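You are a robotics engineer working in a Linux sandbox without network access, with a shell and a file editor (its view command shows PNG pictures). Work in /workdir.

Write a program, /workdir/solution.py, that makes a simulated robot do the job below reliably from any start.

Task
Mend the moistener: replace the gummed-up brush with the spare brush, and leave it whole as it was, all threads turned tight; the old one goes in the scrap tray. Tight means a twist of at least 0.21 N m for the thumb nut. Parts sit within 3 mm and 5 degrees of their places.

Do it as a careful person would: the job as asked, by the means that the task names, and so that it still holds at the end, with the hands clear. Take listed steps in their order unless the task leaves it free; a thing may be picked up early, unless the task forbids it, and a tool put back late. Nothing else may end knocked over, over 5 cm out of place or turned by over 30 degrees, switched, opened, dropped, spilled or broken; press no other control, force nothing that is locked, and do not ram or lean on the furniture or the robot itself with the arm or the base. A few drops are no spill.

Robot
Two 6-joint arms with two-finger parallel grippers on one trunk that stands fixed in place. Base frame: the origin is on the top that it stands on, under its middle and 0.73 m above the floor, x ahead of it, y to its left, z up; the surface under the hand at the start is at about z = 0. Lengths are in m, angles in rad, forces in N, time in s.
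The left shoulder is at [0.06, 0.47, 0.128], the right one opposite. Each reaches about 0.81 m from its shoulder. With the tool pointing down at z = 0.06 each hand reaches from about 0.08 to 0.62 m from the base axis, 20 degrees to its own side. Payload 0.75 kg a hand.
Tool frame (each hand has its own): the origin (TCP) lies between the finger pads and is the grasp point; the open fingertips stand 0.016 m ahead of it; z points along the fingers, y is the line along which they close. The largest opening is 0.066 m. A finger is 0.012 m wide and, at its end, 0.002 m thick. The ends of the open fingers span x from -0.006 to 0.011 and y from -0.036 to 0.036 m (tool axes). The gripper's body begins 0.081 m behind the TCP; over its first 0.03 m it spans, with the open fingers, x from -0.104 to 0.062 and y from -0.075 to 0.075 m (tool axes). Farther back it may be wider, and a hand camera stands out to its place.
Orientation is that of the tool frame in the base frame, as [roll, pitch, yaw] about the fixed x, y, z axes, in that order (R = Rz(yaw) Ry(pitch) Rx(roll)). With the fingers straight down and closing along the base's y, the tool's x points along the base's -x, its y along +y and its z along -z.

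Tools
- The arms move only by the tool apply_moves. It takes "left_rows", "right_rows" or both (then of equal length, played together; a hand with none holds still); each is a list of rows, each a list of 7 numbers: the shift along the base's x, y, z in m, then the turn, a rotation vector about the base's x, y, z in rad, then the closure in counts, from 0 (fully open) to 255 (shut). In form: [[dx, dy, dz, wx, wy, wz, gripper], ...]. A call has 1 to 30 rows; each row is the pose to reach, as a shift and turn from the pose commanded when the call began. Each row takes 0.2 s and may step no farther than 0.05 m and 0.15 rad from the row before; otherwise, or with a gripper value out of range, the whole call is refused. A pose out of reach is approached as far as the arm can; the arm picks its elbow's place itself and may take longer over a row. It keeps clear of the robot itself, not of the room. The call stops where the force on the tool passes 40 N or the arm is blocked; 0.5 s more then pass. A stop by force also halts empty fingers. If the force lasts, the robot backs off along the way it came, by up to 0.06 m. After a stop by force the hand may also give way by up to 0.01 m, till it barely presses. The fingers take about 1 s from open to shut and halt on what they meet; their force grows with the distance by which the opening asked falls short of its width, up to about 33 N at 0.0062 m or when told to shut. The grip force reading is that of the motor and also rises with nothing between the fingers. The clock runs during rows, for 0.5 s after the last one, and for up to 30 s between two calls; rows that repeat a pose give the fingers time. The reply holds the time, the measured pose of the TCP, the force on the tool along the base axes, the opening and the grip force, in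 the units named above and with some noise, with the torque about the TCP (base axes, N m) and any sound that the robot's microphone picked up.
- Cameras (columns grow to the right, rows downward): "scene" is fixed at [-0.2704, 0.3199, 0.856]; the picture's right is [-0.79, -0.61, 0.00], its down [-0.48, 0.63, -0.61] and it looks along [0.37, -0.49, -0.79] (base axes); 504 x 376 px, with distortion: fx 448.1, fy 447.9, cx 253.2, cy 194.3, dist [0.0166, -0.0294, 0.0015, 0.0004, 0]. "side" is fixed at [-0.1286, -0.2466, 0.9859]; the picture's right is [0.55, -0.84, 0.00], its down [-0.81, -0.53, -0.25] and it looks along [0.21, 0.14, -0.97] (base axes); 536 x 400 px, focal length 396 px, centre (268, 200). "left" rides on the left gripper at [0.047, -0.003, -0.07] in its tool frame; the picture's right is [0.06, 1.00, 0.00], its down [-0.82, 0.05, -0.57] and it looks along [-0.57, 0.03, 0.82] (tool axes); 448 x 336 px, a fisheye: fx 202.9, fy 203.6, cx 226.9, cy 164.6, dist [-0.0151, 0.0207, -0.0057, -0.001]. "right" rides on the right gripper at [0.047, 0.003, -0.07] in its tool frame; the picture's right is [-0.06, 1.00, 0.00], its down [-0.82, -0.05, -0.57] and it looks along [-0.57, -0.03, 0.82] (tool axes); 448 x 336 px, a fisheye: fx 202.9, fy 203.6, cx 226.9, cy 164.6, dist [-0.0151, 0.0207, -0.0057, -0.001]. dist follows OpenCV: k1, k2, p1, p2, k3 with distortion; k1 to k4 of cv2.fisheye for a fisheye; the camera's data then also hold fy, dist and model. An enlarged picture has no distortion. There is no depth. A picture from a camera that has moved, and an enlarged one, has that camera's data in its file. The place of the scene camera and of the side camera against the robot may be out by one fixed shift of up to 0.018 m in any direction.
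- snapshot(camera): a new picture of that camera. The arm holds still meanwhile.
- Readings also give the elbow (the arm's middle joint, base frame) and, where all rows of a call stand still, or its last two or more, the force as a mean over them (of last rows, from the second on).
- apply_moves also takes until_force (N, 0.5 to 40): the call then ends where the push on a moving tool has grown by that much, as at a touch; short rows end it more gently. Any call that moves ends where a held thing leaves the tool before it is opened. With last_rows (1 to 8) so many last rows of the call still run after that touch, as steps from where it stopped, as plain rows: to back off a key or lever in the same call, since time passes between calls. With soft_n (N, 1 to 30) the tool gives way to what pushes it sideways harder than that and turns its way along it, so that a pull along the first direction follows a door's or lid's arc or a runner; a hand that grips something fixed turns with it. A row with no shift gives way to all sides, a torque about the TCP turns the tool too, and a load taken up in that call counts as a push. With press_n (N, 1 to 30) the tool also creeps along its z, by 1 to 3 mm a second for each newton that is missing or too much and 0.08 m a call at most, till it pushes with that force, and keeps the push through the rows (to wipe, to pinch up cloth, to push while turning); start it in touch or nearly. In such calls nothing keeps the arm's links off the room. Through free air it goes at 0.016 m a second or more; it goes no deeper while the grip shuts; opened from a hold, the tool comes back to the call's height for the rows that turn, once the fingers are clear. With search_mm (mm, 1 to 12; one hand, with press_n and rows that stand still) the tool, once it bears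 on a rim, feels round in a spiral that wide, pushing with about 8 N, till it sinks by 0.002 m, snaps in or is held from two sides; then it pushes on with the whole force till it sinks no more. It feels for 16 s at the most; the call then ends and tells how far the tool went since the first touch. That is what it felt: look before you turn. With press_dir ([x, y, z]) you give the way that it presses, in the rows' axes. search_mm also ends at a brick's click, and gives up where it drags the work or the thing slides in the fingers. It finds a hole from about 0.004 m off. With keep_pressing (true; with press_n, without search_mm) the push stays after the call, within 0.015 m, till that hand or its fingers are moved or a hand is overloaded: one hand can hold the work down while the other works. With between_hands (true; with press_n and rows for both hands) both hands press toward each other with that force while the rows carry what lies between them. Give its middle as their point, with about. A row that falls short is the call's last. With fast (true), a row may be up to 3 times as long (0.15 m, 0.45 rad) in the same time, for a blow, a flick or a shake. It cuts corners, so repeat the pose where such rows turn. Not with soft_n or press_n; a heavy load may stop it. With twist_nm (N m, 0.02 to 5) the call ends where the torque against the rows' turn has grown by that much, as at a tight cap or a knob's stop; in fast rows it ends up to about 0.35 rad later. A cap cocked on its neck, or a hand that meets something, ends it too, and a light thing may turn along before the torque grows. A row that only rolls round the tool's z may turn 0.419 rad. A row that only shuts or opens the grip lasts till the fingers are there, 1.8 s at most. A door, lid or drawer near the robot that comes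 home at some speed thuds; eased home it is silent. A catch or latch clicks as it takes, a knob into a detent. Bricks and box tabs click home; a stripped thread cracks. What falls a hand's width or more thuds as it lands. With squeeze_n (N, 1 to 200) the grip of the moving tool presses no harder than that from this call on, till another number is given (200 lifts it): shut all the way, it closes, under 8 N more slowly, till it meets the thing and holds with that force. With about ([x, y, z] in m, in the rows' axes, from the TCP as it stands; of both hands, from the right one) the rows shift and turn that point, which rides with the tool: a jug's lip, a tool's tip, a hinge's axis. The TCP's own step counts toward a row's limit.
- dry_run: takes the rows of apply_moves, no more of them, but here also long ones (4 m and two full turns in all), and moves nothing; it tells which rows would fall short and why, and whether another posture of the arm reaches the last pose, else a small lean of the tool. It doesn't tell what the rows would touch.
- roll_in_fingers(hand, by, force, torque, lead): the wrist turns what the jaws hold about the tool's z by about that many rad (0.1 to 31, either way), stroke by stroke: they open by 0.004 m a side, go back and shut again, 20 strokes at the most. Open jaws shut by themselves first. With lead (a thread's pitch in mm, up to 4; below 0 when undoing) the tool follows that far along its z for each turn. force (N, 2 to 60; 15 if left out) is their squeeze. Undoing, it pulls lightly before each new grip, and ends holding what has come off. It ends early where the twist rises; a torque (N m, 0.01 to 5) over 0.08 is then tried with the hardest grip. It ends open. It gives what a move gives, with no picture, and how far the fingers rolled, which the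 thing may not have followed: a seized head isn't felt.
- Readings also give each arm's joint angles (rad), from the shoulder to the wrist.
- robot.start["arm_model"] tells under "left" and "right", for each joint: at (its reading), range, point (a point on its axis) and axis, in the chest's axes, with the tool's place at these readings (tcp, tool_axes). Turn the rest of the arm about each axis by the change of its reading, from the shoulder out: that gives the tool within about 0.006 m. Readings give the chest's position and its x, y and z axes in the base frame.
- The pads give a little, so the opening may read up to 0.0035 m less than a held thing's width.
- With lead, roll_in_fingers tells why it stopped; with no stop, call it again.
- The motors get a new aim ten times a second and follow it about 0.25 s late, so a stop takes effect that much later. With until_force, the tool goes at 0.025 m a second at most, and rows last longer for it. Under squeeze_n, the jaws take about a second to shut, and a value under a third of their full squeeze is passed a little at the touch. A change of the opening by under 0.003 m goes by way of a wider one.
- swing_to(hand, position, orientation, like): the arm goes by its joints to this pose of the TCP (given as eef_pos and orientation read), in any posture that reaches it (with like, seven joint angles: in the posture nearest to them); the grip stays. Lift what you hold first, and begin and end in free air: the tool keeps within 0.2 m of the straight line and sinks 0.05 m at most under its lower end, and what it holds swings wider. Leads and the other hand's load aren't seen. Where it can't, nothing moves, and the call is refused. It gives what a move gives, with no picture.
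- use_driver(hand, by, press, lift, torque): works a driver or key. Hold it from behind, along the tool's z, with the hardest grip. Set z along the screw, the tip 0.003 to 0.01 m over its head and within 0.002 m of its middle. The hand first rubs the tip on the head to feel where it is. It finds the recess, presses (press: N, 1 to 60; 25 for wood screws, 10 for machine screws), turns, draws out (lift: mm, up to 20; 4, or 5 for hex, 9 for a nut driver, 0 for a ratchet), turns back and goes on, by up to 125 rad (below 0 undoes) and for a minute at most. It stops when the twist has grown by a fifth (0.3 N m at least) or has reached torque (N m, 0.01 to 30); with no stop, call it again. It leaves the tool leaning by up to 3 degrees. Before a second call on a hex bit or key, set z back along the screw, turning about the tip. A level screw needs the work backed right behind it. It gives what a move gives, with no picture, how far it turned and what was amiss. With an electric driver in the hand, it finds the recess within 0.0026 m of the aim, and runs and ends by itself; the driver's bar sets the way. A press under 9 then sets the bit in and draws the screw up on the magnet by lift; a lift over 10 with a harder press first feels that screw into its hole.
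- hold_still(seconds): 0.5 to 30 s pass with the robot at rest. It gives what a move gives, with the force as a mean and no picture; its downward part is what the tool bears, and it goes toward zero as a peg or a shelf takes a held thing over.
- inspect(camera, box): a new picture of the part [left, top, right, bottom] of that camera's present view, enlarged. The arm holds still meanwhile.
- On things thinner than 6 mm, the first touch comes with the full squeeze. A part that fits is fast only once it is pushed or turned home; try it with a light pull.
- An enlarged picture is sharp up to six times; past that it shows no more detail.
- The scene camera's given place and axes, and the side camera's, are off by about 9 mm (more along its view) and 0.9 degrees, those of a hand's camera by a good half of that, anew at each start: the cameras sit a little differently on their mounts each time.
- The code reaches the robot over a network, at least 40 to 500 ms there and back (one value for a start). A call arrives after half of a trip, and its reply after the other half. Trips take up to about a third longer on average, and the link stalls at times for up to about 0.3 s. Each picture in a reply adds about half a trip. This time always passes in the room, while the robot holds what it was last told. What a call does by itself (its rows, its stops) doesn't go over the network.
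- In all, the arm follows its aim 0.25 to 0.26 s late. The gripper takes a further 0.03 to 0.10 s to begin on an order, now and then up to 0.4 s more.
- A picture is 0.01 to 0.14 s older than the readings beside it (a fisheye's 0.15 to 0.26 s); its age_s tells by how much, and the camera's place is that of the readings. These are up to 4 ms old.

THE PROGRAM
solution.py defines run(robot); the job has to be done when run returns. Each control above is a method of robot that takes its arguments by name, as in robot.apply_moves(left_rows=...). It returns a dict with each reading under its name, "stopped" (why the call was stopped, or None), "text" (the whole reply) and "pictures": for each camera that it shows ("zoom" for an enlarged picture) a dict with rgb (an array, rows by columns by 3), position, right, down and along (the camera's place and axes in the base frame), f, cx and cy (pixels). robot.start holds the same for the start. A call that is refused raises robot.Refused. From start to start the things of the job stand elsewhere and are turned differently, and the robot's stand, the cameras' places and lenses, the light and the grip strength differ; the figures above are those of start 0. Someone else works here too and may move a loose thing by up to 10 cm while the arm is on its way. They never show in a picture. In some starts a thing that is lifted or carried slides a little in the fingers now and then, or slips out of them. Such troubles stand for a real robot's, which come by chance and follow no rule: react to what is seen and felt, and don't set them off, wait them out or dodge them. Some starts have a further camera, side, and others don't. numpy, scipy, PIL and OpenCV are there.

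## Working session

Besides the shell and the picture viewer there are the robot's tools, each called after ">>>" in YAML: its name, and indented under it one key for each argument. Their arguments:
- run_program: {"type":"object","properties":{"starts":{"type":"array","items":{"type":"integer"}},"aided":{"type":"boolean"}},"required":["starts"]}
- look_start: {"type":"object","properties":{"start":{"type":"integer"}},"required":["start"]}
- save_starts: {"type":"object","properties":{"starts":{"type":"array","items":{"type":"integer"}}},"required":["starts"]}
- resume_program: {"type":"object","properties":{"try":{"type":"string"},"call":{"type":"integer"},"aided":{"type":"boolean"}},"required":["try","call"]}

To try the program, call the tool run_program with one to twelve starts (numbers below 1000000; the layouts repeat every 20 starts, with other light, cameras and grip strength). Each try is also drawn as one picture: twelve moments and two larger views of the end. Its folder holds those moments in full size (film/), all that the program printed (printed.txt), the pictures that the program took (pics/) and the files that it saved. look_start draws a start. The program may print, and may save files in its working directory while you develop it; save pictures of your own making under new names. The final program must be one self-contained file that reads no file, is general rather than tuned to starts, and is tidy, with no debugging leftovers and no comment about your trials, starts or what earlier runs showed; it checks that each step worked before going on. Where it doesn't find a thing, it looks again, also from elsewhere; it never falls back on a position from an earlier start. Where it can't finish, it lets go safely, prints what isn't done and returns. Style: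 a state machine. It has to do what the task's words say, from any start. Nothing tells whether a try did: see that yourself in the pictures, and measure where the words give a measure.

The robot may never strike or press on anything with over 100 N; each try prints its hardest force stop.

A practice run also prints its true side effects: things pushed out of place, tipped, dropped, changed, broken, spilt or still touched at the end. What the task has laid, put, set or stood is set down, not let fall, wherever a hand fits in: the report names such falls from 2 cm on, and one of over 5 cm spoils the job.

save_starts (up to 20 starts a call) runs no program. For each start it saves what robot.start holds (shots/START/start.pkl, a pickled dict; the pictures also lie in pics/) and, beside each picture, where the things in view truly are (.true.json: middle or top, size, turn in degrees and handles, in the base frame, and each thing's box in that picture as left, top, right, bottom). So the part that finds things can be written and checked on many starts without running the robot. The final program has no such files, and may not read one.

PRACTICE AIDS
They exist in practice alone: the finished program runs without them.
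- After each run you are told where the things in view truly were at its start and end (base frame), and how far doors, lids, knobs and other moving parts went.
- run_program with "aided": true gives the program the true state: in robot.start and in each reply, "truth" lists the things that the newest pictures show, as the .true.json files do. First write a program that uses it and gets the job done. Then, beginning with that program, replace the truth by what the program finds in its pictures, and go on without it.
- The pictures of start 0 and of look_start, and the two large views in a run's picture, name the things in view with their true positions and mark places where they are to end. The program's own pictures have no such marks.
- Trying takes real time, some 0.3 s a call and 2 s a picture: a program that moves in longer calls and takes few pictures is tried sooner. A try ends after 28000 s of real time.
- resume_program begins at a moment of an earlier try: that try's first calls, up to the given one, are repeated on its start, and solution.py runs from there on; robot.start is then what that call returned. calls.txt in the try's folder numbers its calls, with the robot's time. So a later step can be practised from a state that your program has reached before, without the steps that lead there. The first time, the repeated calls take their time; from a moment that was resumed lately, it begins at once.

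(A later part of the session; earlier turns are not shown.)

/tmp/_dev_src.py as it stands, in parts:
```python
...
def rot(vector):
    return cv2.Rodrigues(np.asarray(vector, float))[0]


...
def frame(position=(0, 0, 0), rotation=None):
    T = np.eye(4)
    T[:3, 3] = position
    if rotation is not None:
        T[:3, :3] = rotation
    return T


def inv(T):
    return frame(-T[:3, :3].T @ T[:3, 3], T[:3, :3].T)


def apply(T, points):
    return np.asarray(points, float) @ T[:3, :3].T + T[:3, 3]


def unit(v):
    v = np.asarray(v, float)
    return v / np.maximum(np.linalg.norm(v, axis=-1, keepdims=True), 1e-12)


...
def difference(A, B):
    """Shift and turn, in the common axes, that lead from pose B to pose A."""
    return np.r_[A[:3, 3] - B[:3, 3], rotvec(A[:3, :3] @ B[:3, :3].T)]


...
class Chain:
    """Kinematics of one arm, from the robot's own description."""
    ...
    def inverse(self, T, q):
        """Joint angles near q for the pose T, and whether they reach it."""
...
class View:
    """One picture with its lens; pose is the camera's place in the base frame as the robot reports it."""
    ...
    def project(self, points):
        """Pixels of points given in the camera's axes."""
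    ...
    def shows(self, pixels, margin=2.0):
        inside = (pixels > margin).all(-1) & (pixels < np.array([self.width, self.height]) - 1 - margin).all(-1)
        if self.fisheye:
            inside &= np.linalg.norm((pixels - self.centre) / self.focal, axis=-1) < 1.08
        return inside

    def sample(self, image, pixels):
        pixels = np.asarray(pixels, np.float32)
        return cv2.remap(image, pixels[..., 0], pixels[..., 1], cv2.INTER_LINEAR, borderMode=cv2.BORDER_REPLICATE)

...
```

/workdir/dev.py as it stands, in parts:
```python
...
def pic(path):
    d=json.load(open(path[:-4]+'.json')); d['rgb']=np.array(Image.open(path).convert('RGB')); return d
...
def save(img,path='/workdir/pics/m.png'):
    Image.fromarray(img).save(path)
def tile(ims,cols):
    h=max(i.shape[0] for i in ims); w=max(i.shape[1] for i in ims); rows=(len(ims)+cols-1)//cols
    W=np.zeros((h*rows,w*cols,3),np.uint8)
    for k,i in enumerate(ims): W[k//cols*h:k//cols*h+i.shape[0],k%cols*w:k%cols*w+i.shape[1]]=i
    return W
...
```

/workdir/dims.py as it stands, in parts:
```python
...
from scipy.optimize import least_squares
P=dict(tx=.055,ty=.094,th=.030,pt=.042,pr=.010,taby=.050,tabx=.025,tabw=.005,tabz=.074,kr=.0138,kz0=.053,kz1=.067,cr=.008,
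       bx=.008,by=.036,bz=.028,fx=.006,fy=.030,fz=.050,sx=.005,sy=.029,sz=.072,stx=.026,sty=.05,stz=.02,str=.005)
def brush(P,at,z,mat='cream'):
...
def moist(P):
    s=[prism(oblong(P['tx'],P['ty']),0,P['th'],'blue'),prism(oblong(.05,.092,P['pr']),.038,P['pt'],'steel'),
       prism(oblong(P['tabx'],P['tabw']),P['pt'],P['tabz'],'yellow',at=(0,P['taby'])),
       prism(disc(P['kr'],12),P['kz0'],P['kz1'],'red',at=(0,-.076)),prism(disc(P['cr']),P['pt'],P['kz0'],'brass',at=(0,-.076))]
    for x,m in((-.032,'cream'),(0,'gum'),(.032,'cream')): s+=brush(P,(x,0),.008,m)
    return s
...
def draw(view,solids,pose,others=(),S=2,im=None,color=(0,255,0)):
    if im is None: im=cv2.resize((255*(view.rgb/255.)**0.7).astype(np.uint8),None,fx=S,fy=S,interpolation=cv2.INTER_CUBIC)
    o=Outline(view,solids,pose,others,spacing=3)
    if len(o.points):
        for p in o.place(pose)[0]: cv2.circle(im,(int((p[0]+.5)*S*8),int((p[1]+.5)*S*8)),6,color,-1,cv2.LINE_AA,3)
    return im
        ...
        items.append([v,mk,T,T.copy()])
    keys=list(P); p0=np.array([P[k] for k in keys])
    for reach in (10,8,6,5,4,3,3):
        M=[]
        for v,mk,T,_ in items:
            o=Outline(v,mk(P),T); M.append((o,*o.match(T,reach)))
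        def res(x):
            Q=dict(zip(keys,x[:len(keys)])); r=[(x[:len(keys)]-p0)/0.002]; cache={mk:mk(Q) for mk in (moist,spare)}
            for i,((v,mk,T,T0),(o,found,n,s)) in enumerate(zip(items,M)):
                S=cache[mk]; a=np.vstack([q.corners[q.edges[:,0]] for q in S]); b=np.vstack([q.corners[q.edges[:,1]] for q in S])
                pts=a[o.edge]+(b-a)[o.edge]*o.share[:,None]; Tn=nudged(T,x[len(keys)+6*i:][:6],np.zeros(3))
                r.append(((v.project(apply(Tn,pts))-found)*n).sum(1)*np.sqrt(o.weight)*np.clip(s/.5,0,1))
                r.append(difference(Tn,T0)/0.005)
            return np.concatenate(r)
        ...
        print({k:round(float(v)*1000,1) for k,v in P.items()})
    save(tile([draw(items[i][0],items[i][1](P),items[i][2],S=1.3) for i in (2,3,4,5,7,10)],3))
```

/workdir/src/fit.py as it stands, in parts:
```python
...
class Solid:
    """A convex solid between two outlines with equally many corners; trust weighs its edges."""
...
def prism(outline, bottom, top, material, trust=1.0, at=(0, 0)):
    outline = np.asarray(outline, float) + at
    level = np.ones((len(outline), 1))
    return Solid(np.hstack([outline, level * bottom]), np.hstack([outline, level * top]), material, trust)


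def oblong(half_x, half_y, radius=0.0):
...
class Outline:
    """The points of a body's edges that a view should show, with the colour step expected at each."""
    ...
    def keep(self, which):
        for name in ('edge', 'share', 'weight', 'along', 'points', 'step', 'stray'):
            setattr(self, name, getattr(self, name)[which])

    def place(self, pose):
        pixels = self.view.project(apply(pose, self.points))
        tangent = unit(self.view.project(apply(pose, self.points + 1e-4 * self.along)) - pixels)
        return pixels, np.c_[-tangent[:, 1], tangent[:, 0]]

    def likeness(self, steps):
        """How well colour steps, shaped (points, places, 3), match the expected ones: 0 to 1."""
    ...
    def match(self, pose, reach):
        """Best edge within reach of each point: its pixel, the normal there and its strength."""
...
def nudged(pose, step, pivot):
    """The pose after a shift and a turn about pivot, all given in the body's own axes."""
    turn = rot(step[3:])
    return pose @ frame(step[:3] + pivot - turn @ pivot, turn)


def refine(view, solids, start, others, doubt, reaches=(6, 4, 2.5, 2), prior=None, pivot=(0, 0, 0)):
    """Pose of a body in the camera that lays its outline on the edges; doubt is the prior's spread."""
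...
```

View /workdir/pics/m.png

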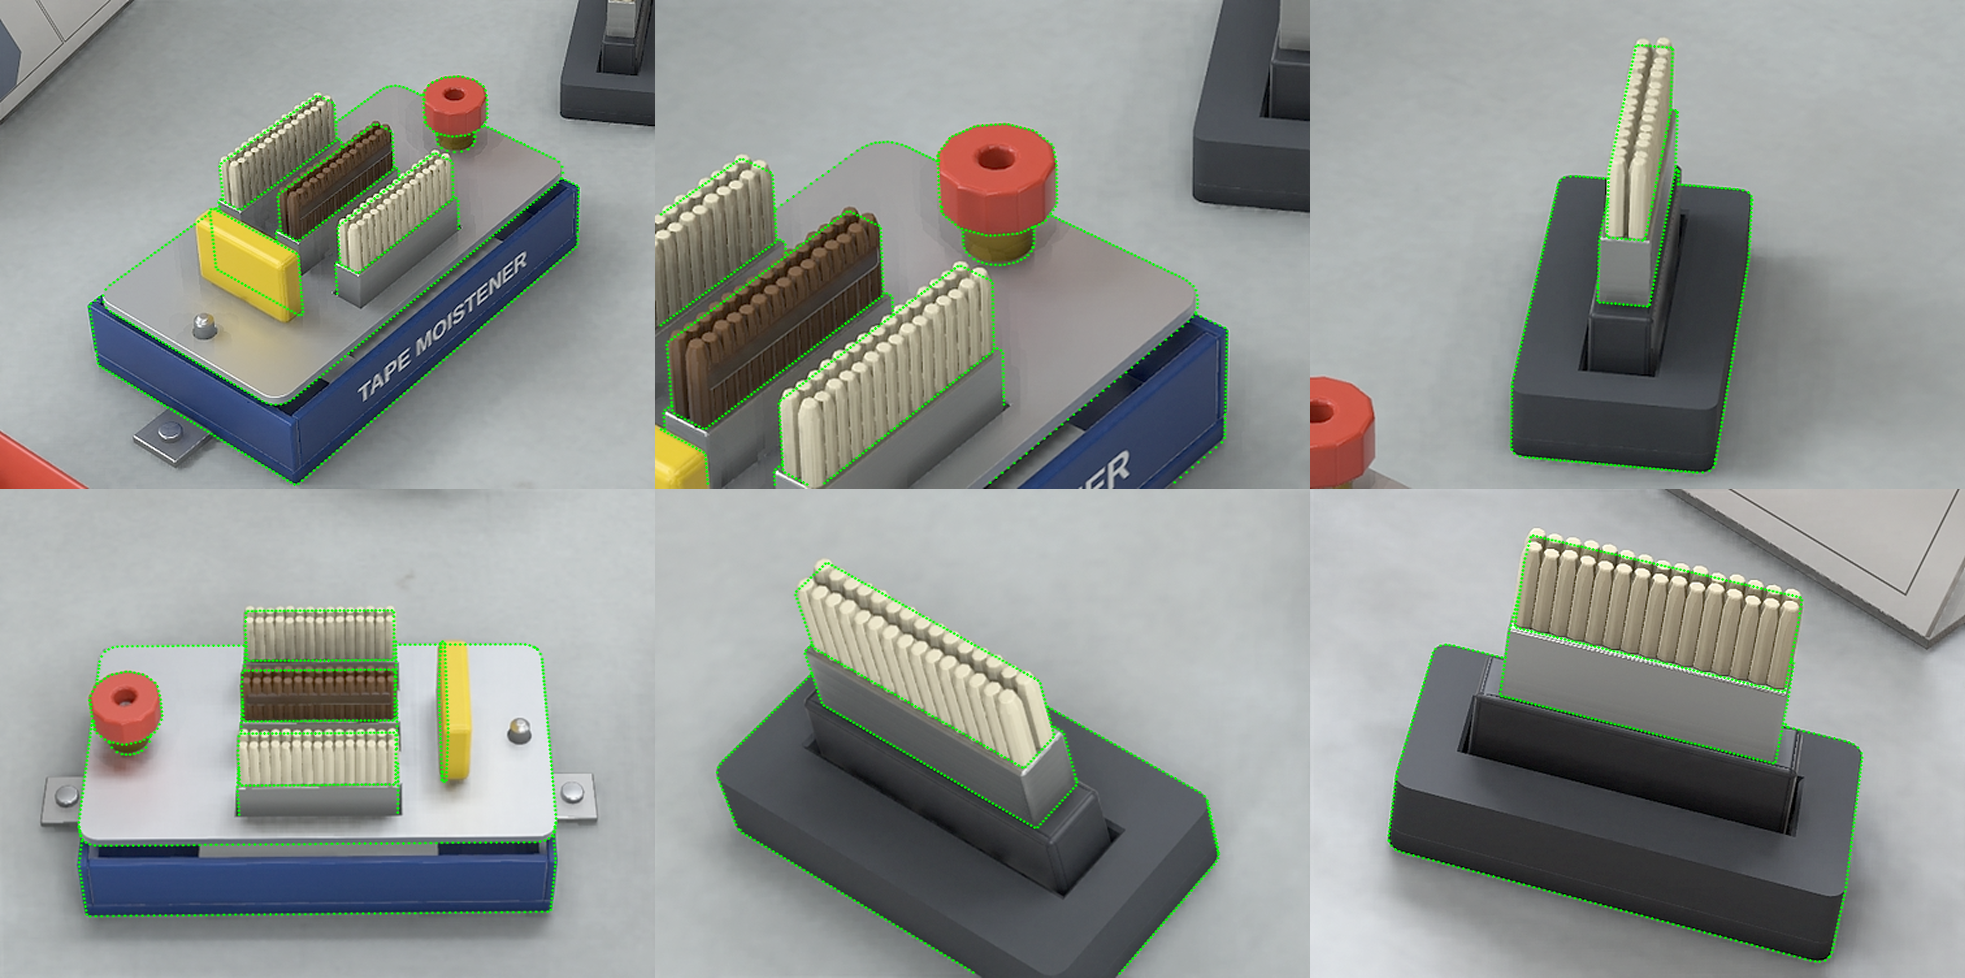

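```bash
cd /workdir; cat > fing.py <<'E'
from dims import *
F=dict(x0=-.006,x1=.006,yi=0.0,yo=.002,X0=-.006,X1=.016,Yi=.003,Yo=.025)
def fingers(F,w,mat='black',zb=-0.025):
    out=[]
    for s in (1,-1):
        lo=[[x,s*(w/2+y),.016] for x,y in((F['x0'],F['yi']),(F['x1'],F['yi']),(F['x1'],F['yo']),(F['x0'],F['yo']))]
        up=[[x,s*(w/2+y),zb] for x,y in((F['X0'],F['Yi']),(F['X1'],F['Yi']),(F['X1'],F['Yo']),(F['X0'],F['Yo']))]
        out.append(Solid(np.array(lo),np.array(up),mat))
    return out
def mount(st,h):
    T=frame(st[h+'_eef_pos'],Rotation.from_euler('xyz',st[h+'_orientation']).as_matrix())
    return inv(T)@View(st['pictures'][h]).pose
if __name__=='__main__':
    st=pickle.load(open('shots/2/start.pkl','rb')); C=mount(st,'right'); print(C)
    its=[(View(pic('runs/'+f+'.png')),w) for f,w in (('003_start2/pics/035_zoom',.066),('003_start2/pics/044_zoom',0),('003_start2/pics/039_right',.033),('003_start2/pics/041_right',.0139),('005_start2/pics/009_zoom',.066),('005_start2/pics/013_zoom',.066))]
    # first guess from the tip corners
    v=its[4][0]; pts=np.array([[.006,-.033,.016],[-.006,-.033,.016],[.006,.033,.016],[-.006,.033,.016]]); px=np.array([(139,243),(146,266),(322,232),(318,256)])
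    r=least_squares(lambda t:(v.project(apply(inv(C),pts+t))-px).ravel(),np.zeros(3)); print(r.x,r.fun)
    T=inv(C)@frame(r.x)
    keys=list(F); p0=np.array([F[k] for k in keys]); T0=T.copy()
    for reach in (25,20,15,10,8,6,5,4,3,3):
        M=[]
        for v,w in its:
            o=Outline(v,fingers(F,w),T); o.keep(o.points[:,2]>-0.02); M.append((o,*o.match(T,reach)))
        def res(x):
            Q=dict(zip(keys,x[:len(keys)])); r=[(x[:len(keys)]-p0)/np.array([1e-4,1e-4,1e-3,1e-3,.01,.01,.01,.01])]
            Tn=nudged(T0,x[len(keys):],np.zeros(3)); r.append(x[-3:]/0.005)
            for (v,w),(o,found,n,s) in zip(its,M):
                S=fingers(Q,w); a=np.vstack([q.corners[q.edges[:,0]] for q in S]); b=np.vstack([q.corners[q.edges[:,1]] for q in S])
                pts=a[o.edge]+(b-a)[o.edge]*o.share[:,None]
                r.append(((v.project(apply(Tn,pts))-found)*n).sum(1)*np.clip(s/.5,0,1))
            return np.concatenate(r)
        x=least_squares(res,np.r_[[F[k] for k in keys],np.zeros(6)],loss='cauchy',f_scale=reach/4,x_scale=1e-3,max_nfev=15).x
        F=dict(zip(keys,x)); T=nudged(T0,x[len(keys):],np.zeros(3))
    print({k:round(float(v)*1000,2) for k,v in F.items()},difference(inv(T),C))
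    save(tile([draw(v,fingers(F,w),T,S=1.3) for v,w in (its[1],its[2],its[5])],3))
E
time python3 fing.py
```

```text
[[-0.0609 -0.8165 -0.5741  0.048 ]
 [ 0.9981 -0.0494 -0.0356  0.0028]
 [ 0.0007 -0.5752  0.818  -0.0709]
 [ 0.      0.      0.      1.    ]]
[ 0.0014 -0.0005  0.0002] [-0.1099 -2.8272  0.9435  2.0299 -0.2467 -2.0401 -0.542   3.1678]
{'x0': -4.19, 'x1': 6.0, 'yi': -0.31, 'yo': 0.6, 'X0': -19.03, 'X1': 14.83, 'Yi': 3.91, 'Yo': 17.52} [-0.0008 -0.0002  0.0003 -0.0067 -0.0004  0.0011]
real	0m11.078s
user	0m11.131s
sys	0m0.100s
```

View /workdir/pics/m.png

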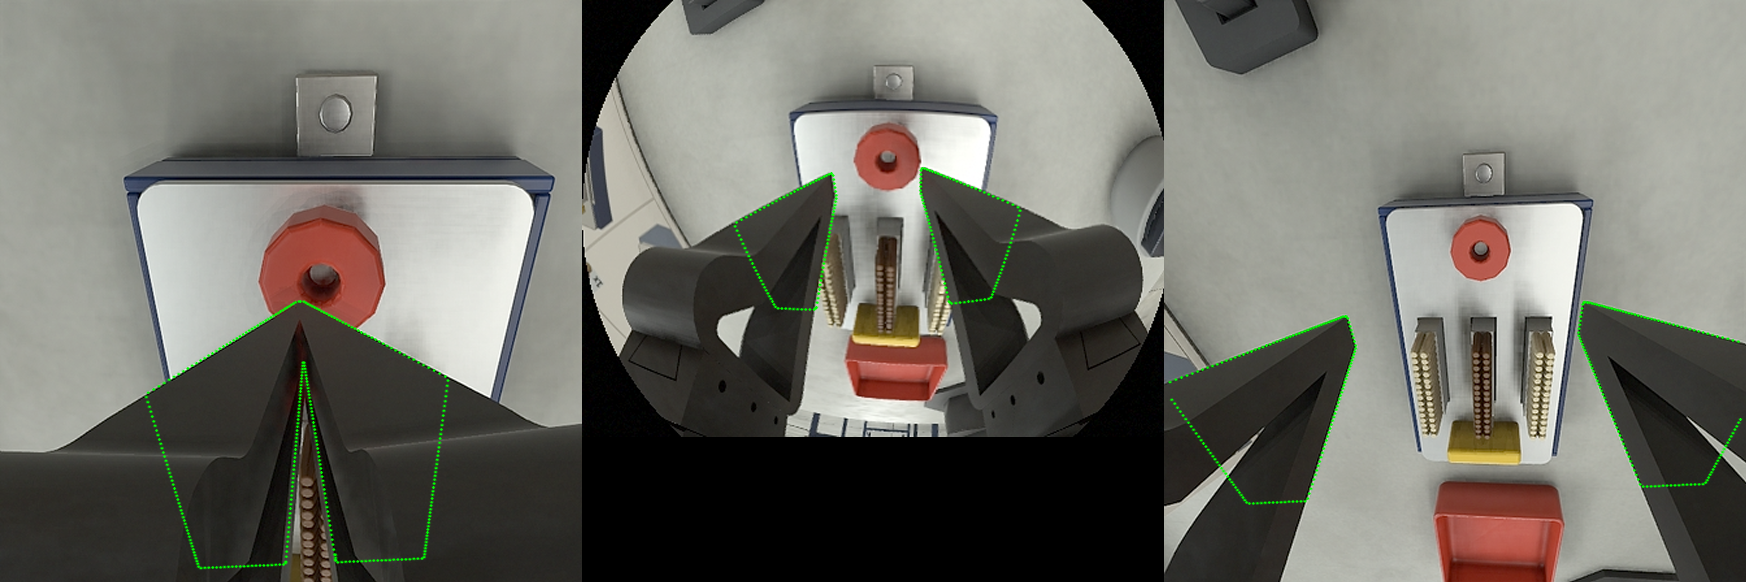

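```bash
cd /workdir; cat > fing2.py <<'E'
from fing import *
F={k:v/1000 for k,v in {'x0': -4.19, 'x1': 6.0, 'yi': -0.31, 'yo': 0.6, 'X0': -19.03, 'X1': 14.83, 'Yi': 3.91, 'Yo': 17.52}.items()}
D=[]
for s in range(20):
    st=pickle.load(open(f'shots/{s}/start.pkl','rb'))
    for h in('left','right'):
        v=View(st['pictures'][h]); C=mount(st,h); w=st[h+'_gripper_width']
        T,q=refine(v,fingers(F,.066),inv(C),lambda p:(),[.004]*3+[.004]*3,(14,10,6,4,3,2),pivot=(0,0,0))
        d=difference(inv(T),C)*1000; D.append(d)
        if s<7: print(s,h,w,C[:3,3],v.focal,v.centre,d.round(1),round(q,2))
D=np.array(D); print(np.median(D[0::2],0),np.median(D[1::2],0),D.std(0),np.abs(D).max(0))
E
python3 fing2.py
sed -i 's/taby=.050,tabx=.025/taby=.054,tabx=.024/; s/tx=.055,ty=.094,th=.030,pt=.042,pr=.010/tx=.055,ty=.092,th=.032,pt=.042,pr=.008/; s/bz=.028,fx=.006,fy=.030,fz=.050/bz=.030,fx=.0065,fy=.031,fz=.049/; s/sz=.072,/sz=.069,/' dims.py
python3 - <<'E'
s=open('/workdir/dims.py').read()
s=s.replace("s=[prism(oblong(P['tx'],P['ty']),0,P['th'],'blue'),","s=[prism(oblong(P['tx'],P['ty']),0,P['th'],'blue'),prism(oblong(P['tx']-.004,.046),0,.0375,'hidden',0),")
s=s.replace("    keys=list(P);","""    from fing import fingers
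    F={k:v/1000 for k,v in {'x0': -6, 'x1': 8.0, 'yi': -1, 'yo': 2, 'X0': -32, 'X1': 24, 'Yi': 4, 'Yo': 32}.items()}
    import fing; C=fing.mount(pickle.load(open('shots/2/start.pkl','rb')),'right'); hand=[(fingers(F,.066,'hidden',-.05),inv(C))]
    for it in items: it.append(())
    for f in ['003_start2/pics/026','003_start2/pics/035','005_start2/pics/005','005_start2/pics/009','005_start2/pics/013','005_start2/pics/017']:
        v=View(pic('runs/'+f+'_zoom.png')); T0=inv(v.pose)@frame([.24,.05,0]); S=moist(P)
        T,q=refine(v,S,T0,lambda p:hand,[.01]*3+[.05]*3,(16,12,10,8,6,4,3,2),pivot=(0,-.07,.04))
        Tt=frame([.24,.05,0])@inv(T)@inv(C)
        print(f,q,difference(Tt,v.pose@inv(C))*1000)
        items.append([v,moist,T,T.copy(),hand])
    keys=list(P);""").replace("for v,mk,T,_ in items:\n            o=Outline(v,mk(P),T)","for v,mk,T,_,oth in items:\n            o=Outline(v,mk(P),T,oth)").replace("(v,mk,T,T0),(o","(v,mk,T,T0,_),(o").replace("(10,8,6,5,4,3,3)","(6,4,3,3)").replace("items[i][2],S=1.3) for i in (2,3,4,5,7,10)","items[i][2],items[i][4],S=1.3) for i in (2,12,13)").replace("difference(Tn,T0)/0.005","difference(Tn,T0)/0.01")
open('/workdir/dims.py','w').write(s)
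E
python3 dims.py | tail -9
```

```text
0 left 0.0657 [ 0.0467 -0.0028 -0.0711] [202.9 203.6] [226.9 164.6] [-1.6  1.7 -0.1  0.2 -0.8 -0.8] 0.62
0 right 0.066 [ 0.0468  0.0033 -0.0712] [202.9 203.6] [226.9 164.6] [-0.5 -0.4 -2.7 -1.  -0.1  1.9] 0.6
1 left 0.0659 [ 0.0469 -0.0029 -0.0709] [202.9 203.6] [226.9 164.6] [-6.4 -3.1  0.4 -0.5 -0.8  0.1] 0.65
1 right 0.066 [ 0.0472  0.0034 -0.0714] [202.9 203.6] [226.9 164.6] [-1.7  3.8 -3.6 -0.6 -1.   0.8] 0.66
2 left 0.066 [ 0.0476 -0.0031 -0.0712] [202.9 203.6] [226.9 164.6] [-5.1  3.3 -2.7  0.3 -0.9 -1.2] 0.66
2 right 0.066 [ 0.048   0.0028 -0.0709] [202.9 203.6] [226.9 164.6] [-1.1  0.3  0.7 -1.4 -0.3  1.9] 0.65
3 left 0.066 [ 0.0472 -0.003  -0.0708] [202.9 203.6] [226.9 164.6] [-1.7  0.3  4.  -0.8  0.2  0.5] 0.63
3 right 0.0658 [ 0.0471  0.003  -0.0709] [202.9 203.6] [226.9 164.6] [-5.7 -0.7  0.3 -0.2 -0.8  0.7] 0.61
4 left 0.066 [ 0.0475 -0.0028 -0.0708] [202.9 203.6] [226.9 164.6] [-8.2 -1.2  9.   1.1 -0.6 -2.1] 0.64
4 right 0.0662 [ 0.0475  0.0027 -0.071 ] [202.9 203.6] [226.9 164.6] [-7.9  0.3 -1.7  0.3 -0.9 -0.8] 0.61
5 left 0.0658 [ 0.0471 -0.0023 -0.0713] [202.9 203.6] [226.9 164.6] [-6.8 -5.9  7.3  1.1 -0.9 -1.8] 0.64
5 right 0.0659 [ 0.047   0.0034 -0.0712] [202.9 203.6] [226.9 164.6] [-11.3   0.   13.3  -1.1  -0.9   1.6] 0.63
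6 left 0.0658 [ 0.0477 -0.0027 -0.071 ] [202.9 203.6] [226.9 164.6] [-7.9  1.3  5.4 -0.  -0.5 -1. ] 0.61
6 right 0.0661 [ 0.0472  0.0027 -0.0704] [202.9 203.6] [226.9 164.6] [ 5.6  5.6 -6.3  0.6 -0.3 -1.5] 0.68
[-4.5743  0.5808  2.4111  0.2606 -0.6895 -0.7966] [-1.7169 -0.353   0.5745 -0.2099 -0.5007  0.6316] [3.8804 3.1379 4.5288 0.7351 0.4405 1.2566] [11.3457  7.2278 13.25    1.6752  1.1673  2.4429]
003_start2/pics/035 0.7243118162332989 [  1.8744   5.5588  -3.3835 -34.1586 -98.0996  40.1561]
005_start2/pics/005 0.32934439785776387 [  7.5109  -1.1393  21.2493 -40.6399  74.6396  31.8211]
005_start2/pics/009 0.5676598324694936 [ 11.3206   3.6939  24.1376 -17.7166  56.5521  31.7459]
005_start2/pics/013 0.7820796482496948 [  3.3462   4.6807  -4.9264 -25.3161 -91.2552  18.9362]
005_start2/pics/017 0.44458387982754516 [  1.5636   8.2997  13.9292 -61.0731 -15.4458  23.365 ]
{'tx': 55.3, 'ty': 91.7, 'th': 33.7, 'pt': 41.8, 'pr': 7.5, 'taby': 53.4, 'tabx': 23.2, 'tabw': 4.8, 'tabz': 72.9, 'kr': 13.8, 'kz0': 56.1, 'kz1': 66.6, 'cr': 8.0, 'bx': 7.5, 'by': 35.9, 'bz': 30.0, 'fx': 6.5, 'fy': 30.8, 'fz': 49.0, 'sx': 4.9, 'sy': 29.5, 'sz': 68.5, 'stx': 26.0, 'sty': 50.0, 'stz': 19.9, 'str': 3.8}
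{'tx': 55.3, 'ty': 91.7, 'th': 33.9, 'pt': 41.9, 'pr': 7.4, 'taby': 53.3, 'tabx': 23.2, 'tabw': 4.7, 'tabz': 73.0, 'kr': 13.8, 'kz0': 54.2, 'kz1': 66.6, 'cr': 8.2, 'bx': 8.1, 'by': 35.8, 'bz': 30.0, 'fx': 6.4, 'fy': 30.8, 'fz': 49.2, 'sx': 4.9, 'sy': 29.7, 'sz': 68.5, 'stx': 26.0, 'sty': 50.0, 'stz': 20.0, 'str': 3.5}
{'tx': 55.2, 'ty': 91.5, 'th': 34.4, 'pt': 42.1, 'pr': 7.3, 'taby': 53.2, 'tabx': 23.2, 'tabw': 4.6, 'tabz': 73.3, 'kr': 14.0, 'kz0': 55.0, 'kz1': 66.5, 'cr': 8.2, 'bx': 6.5, 'by': 28.2, 'bz': 30.1, 'fx': 6.4, 'fy': 30.8, 'fz': 49.6, 'sx': 4.9, 'sy': 29.8, 'sz': 68.7, 'stx': 26.0, 'sty': 50.0, 'stz': 19.8, 'str': 3.7}
{'tx': 55.3, 'ty': 91.4, 'th': 34.4, 'pt': 42.1, 'pr': 7.3, 'taby': 53.3, 'tabx': 23.3, 'tabw': 4.6, 'tabz': 73.3, 'kr': 13.9, 'kz0': 54.7, 'kz1': 66.5, 'cr': 8.2, 'bx': 6.4, 'by': 28.2, 'bz': 30.1, 'fx': 6.4, 'fy': 30.8, 'fz': 49.6, 'sx': 4.9, 'sy': 29.9, 'sz': 68.7, 'stx': 26.0, 'sty': 50.0, 'stz': 19.8, 'str': 3.7}
```

View /workdir/pics/m.png

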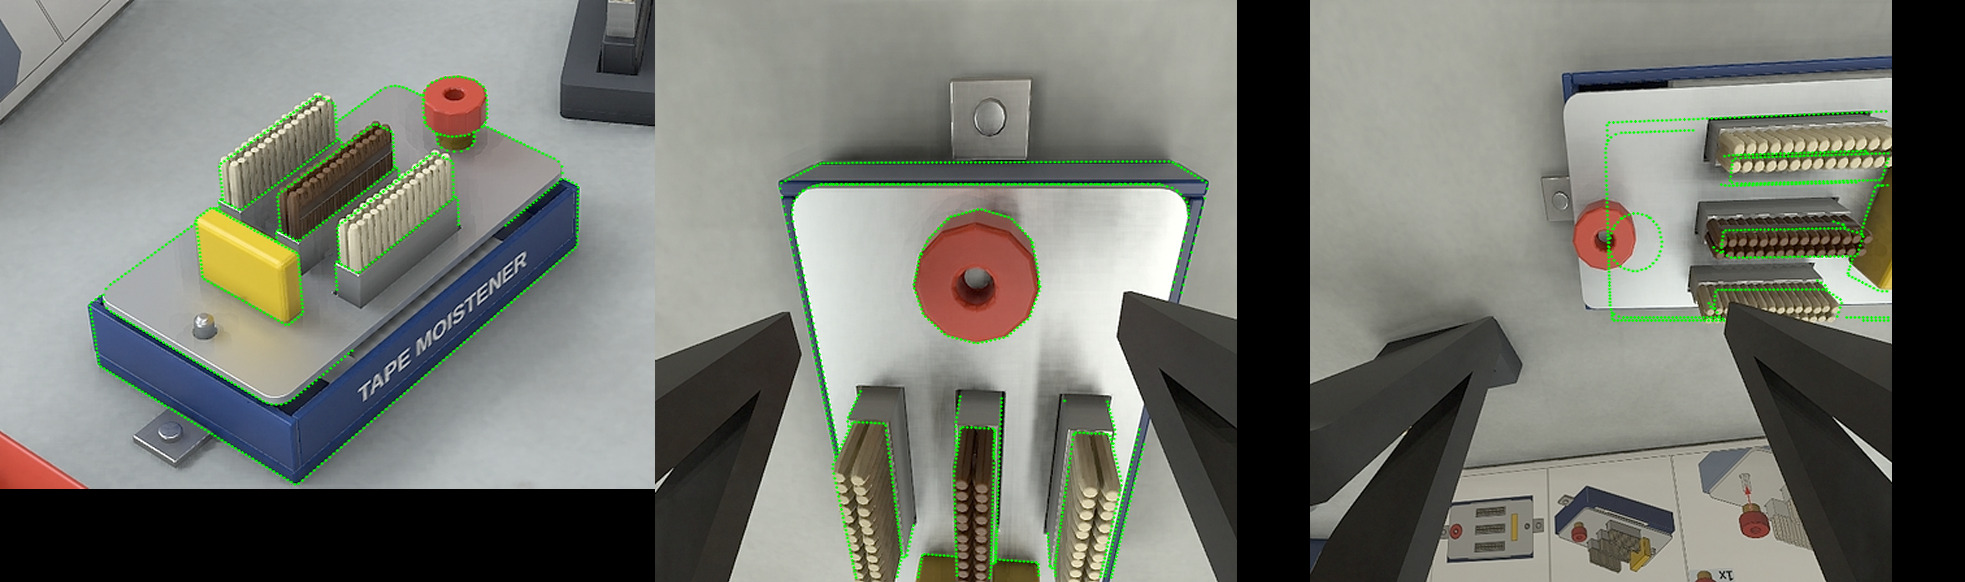

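```bash
cd /workdir; cat >> src/fit.py <<'E'


def seek(view, solids, start, others, span, turns, count=3, pivot=(0, 0, 0)):
    """The likeliest poses of a body that may be shifted by span across the view and turned about its z."""
    pivot = np.asarray(pivot, float)
    centre = apply(start, pivot)
    distance = np.linalg.norm(centre)
    across = unit(np.cross(centre, [0.0, 1.0, 0.0]))
    upward = unit(np.cross(centre, across))
    scale = np.linalg.norm(view.project(centre + 1e-3 * across) - view.project(centre)) / 1e-3
    pitch = max(2.5 / scale, span / 16)
    gap = 0.8 * pitch * scale
    line = np.arange(-span, span + pitch / 2, pitch)
    swings = [rot((a * across + b * upward) / distance) for a in line for b in line]
    soft = cv2.GaussianBlur(view.log, (0, 0), gap / 2.5)
    found = []
    for turn in turns:
        pose = nudged(start, np.array([0, 0, 0, 0, 0, turn]), pivot)
        outline = Outline(view, solids, pose, [], spacing=max(4.0, 2 * gap))
        if len(outline.points) < 8:
            continue
        outline.keep(np.arange(len(outline.points)) % (1 + len(outline.points) // 250) == 0)
        normals = outline.place(pose)[1][:, None]
        pixels = view.project(np.einsum('kij,nj->nki', np.array(swings), apply(pose, outline.points)))
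        steps = view.sample(soft, pixels + gap * normals) - view.sample(soft, pixels - gap * normals)
        score = outline.weight @ (outline.likeness(steps) * view.shows(pixels)) / outline.weight.sum()
        grid = score.reshape(len(line), len(line))
        for index in np.flatnonzero(grid == ndimage.maximum_filter(grid, 5)):
            found.append((score[index], frame(rotation=swings[index]) @ pose))
    found.sort(key=lambda item: -item[0])
    return [pose for _, pose in found[:count]]
E
cat > an3.py <<'E'
from fing import *
P.update({k:v/1000 for k,v in {'tx': 55.3, 'ty': 91.7, 'th': 34.0, 'pt': 42, 'pr': 7.5, 'taby': 53.3, 'tabx': 23.3, 'tabw': 4.7, 'tabz': 73.3, 'kr': 13.9, 'kz0': 54.7, 'kz1': 66.5, 'cr': 8.2, 'fx': 6.4, 'fy': 30.8, 'fz': 49.4, 'sx': 4.9, 'sy': 29.8, 'sz': 68.7}.items()})
F={k:v/1000 for k,v in {'x0': -6, 'x1': 8.0, 'yi': -1, 'yo': 2, 'X0': -32, 'X1': 24, 'Yi': 4, 'Yo': 32}.items()}
st=pickle.load(open('shots/2/start.pkl','rb'));C=mount(st,'right'); hand=[(fingers(F,.066,'hidden',-.05),inv(C))]
ch=Chain(st['arm_model']['right'],frame(st['chest position'],np.array(st['chest axes']).T))
S=moist(P)
np.set_printoptions(precision=1,formatter={'float':lambda x:'%6.1f'%x})
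for f in ['runs/003_start2/pics/'+x for x in ('009_right.png','017_right.png','025_right.png','026_zoom.png','034_right.png','035_zoom.png')]+sorted(glob.glob('runs/00[45]_start2/pics/*zoom.png')):
    v=View(pic(f)); T0=inv(v.pose)@frame([.24,.05,0]); t=time.time()
    c=[refine(v,S,T,lambda p:hand,[.01]*3+[.1]*3,(12,8,6,4,3,2),pivot=(0,-.04,.04)) for T in seek(v,S,T0,hand,0.03,(-.06,0,.06),pivot=(0,-.04,.04))]
    T,q=max(c,key=lambda x:x[1])
    Tt=frame([.24,.05,0])@inv(T)@inv(C); Tr=v.pose@inv(C); qr=ch.inverse(Tr,ch.at)[0]
    print(f[5:8],f[-13:-4],'%.2f'%q,'yaw %.1f'%np.arctan2(-Tr[1,0],-Tr[0,0]),'z %.3f'%Tr[2,3],difference(Tt,Tr)*1000,(ch.inverse(Tt,qr)[0]-qr)*1000,'%.1fs'%(time.time()-t))
E
python3 an3.py
```

```text
003 009_right 0.82 yaw 0.0 z 0.200 [   6.5   11.1   -2.4  -28.4  -65.9    4.5] [  25.3   57.9  -84.7  -72.1   29.7   12.5] 0.3s
003 017_right 0.89 yaw 0.0 z 0.132 [  -1.0    8.3   -3.7  -19.9 -115.3   28.4] [  55.6   12.9   -3.7 -117.0  -28.4   45.5] 0.5s
003 025_right 0.83 yaw 1.6 z 0.127 [   1.9    5.7   -3.9  -31.5  -99.2   35.0] [  43.6   19.5  -14.8 -104.9   -8.9   25.2] 0.4s
003 /026_zoom 0.87 yaw 1.6 z 0.127 [   2.0    5.6   -3.8  -30.4 -101.3   30.5] [  43.9   18.3  -13.1 -106.5  -10.9   30.3] 0.6s
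003 034_right 0.81 yaw 1.6 z 0.099 [   1.5    5.1   -4.2  -26.1 -101.6   40.2] [  44.1   13.4   -4.1 -107.5  -19.5   30.5] 0.5s
003 /035_zoom 0.87 yaw 1.6 z 0.099 [   1.7    5.7   -3.8  -35.3 -102.2   38.9] [  45.7   21.1  -18.1 -111.1   -4.5   33.2] 0.6s
004 /011_zoom 0.87 yaw 1.6 z 0.144 [   2.5    5.2   -4.8  -14.5 -116.6   21.1] [  46.7    3.4    9.4 -112.7  -39.6   37.6] 0.5s
004 /019_zoom 0.85 yaw 1.5 z 0.133 [   2.4    4.4   -7.3  -24.6 -114.3   25.6] [  47.1   11.7    1.7 -112.2  -29.1   36.6] 0.5s
004 /027_zoom 0.86 yaw 1.6 z 0.133 [   2.0    4.4   -6.4  -25.2 -112.5   25.4] [  47.1   10.3    3.4 -111.7  -28.6   36.7] 0.6s
004 /035_zoom 0.88 yaw 1.6 z 0.139 [   1.7    4.5   -5.0  -26.7 -105.4   24.8] [  44.7   10.5    1.6 -107.4  -24.1   32.4] 0.5s
004 /043_zoom 0.86 yaw 1.6 z 0.150 [   1.3    4.8   -4.5  -24.6 -104.4   23.1] [  44.6    6.9    8.7 -107.4  -30.3   32.0] 0.6s
004 /051_zoom 0.84 yaw 1.6 z 0.166 [   1.3    4.5   -4.5  -23.4  -98.2   19.8] [  41.3    4.7   15.2 -102.7  -34.2   29.8] 0.6s
004 /059_zoom 0.87 yaw 1.6 z 0.162 [   2.2    4.5   -4.2  -24.2 -106.2   23.8] [  43.3    5.6   10.7 -109.4  -32.4   27.6] 0.6s
004 /067_zoom 0.88 yaw 1.6 z 0.156 [   2.3    4.5   -4.9  -24.0 -108.5   21.5] [  44.6    7.5    6.9 -110.5  -30.2   32.1] 0.6s
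005 /005_zoom 0.91 yaw 0.0 z 0.154 [  -1.6    8.9   -3.5  -20.8 -117.6   21.7] [  58.3   14.2   -6.1 -117.9  -26.1   47.2] 0.5s
005 /009_zoom 0.80 yaw 0.8 z 0.155 [  -1.0    7.3   -5.1  -34.2 -117.6   21.3] [  57.9   18.7   -9.3 -121.9  -16.9   46.2] 0.5s
005 /013_zoom 0.87 yaw 1.6 z 0.159 [   1.8    4.2   -5.2  -21.8 -108.2   19.6] [  44.7    4.1   13.0 -108.6  -34.7   32.5] 0.5s
005 /017_zoom 0.81 yaw 2.3 z 0.159 [   4.1    5.9   -4.4  -33.4 -104.7   17.2] [  41.7   23.1  -20.5 -108.7   -8.2   29.6] 0.5s
005 /021_zoom 0.87 yaw 1.6 z 0.158 [   1.6    4.4   -5.2  -22.4 -107.9   20.0] [  45.2    5.1   11.2 -108.5  -33.4   32.5] 0.5s
005 /025_zoom 0.90 yaw 0.0 z 0.155 [  -2.3    8.7   -3.5  -21.0 -121.3   20.4] [  60.7   11.7   -1.7 -121.4  -29.0   50.7] 0.5s
005 /032_zoom 0.91 yaw -0.0 z 0.155 [  -2.3    8.8   -3.7  -21.4 -121.4   20.9] [  61.2   12.1   -1.7 -121.6  -29.3   51.2] 0.6s
```

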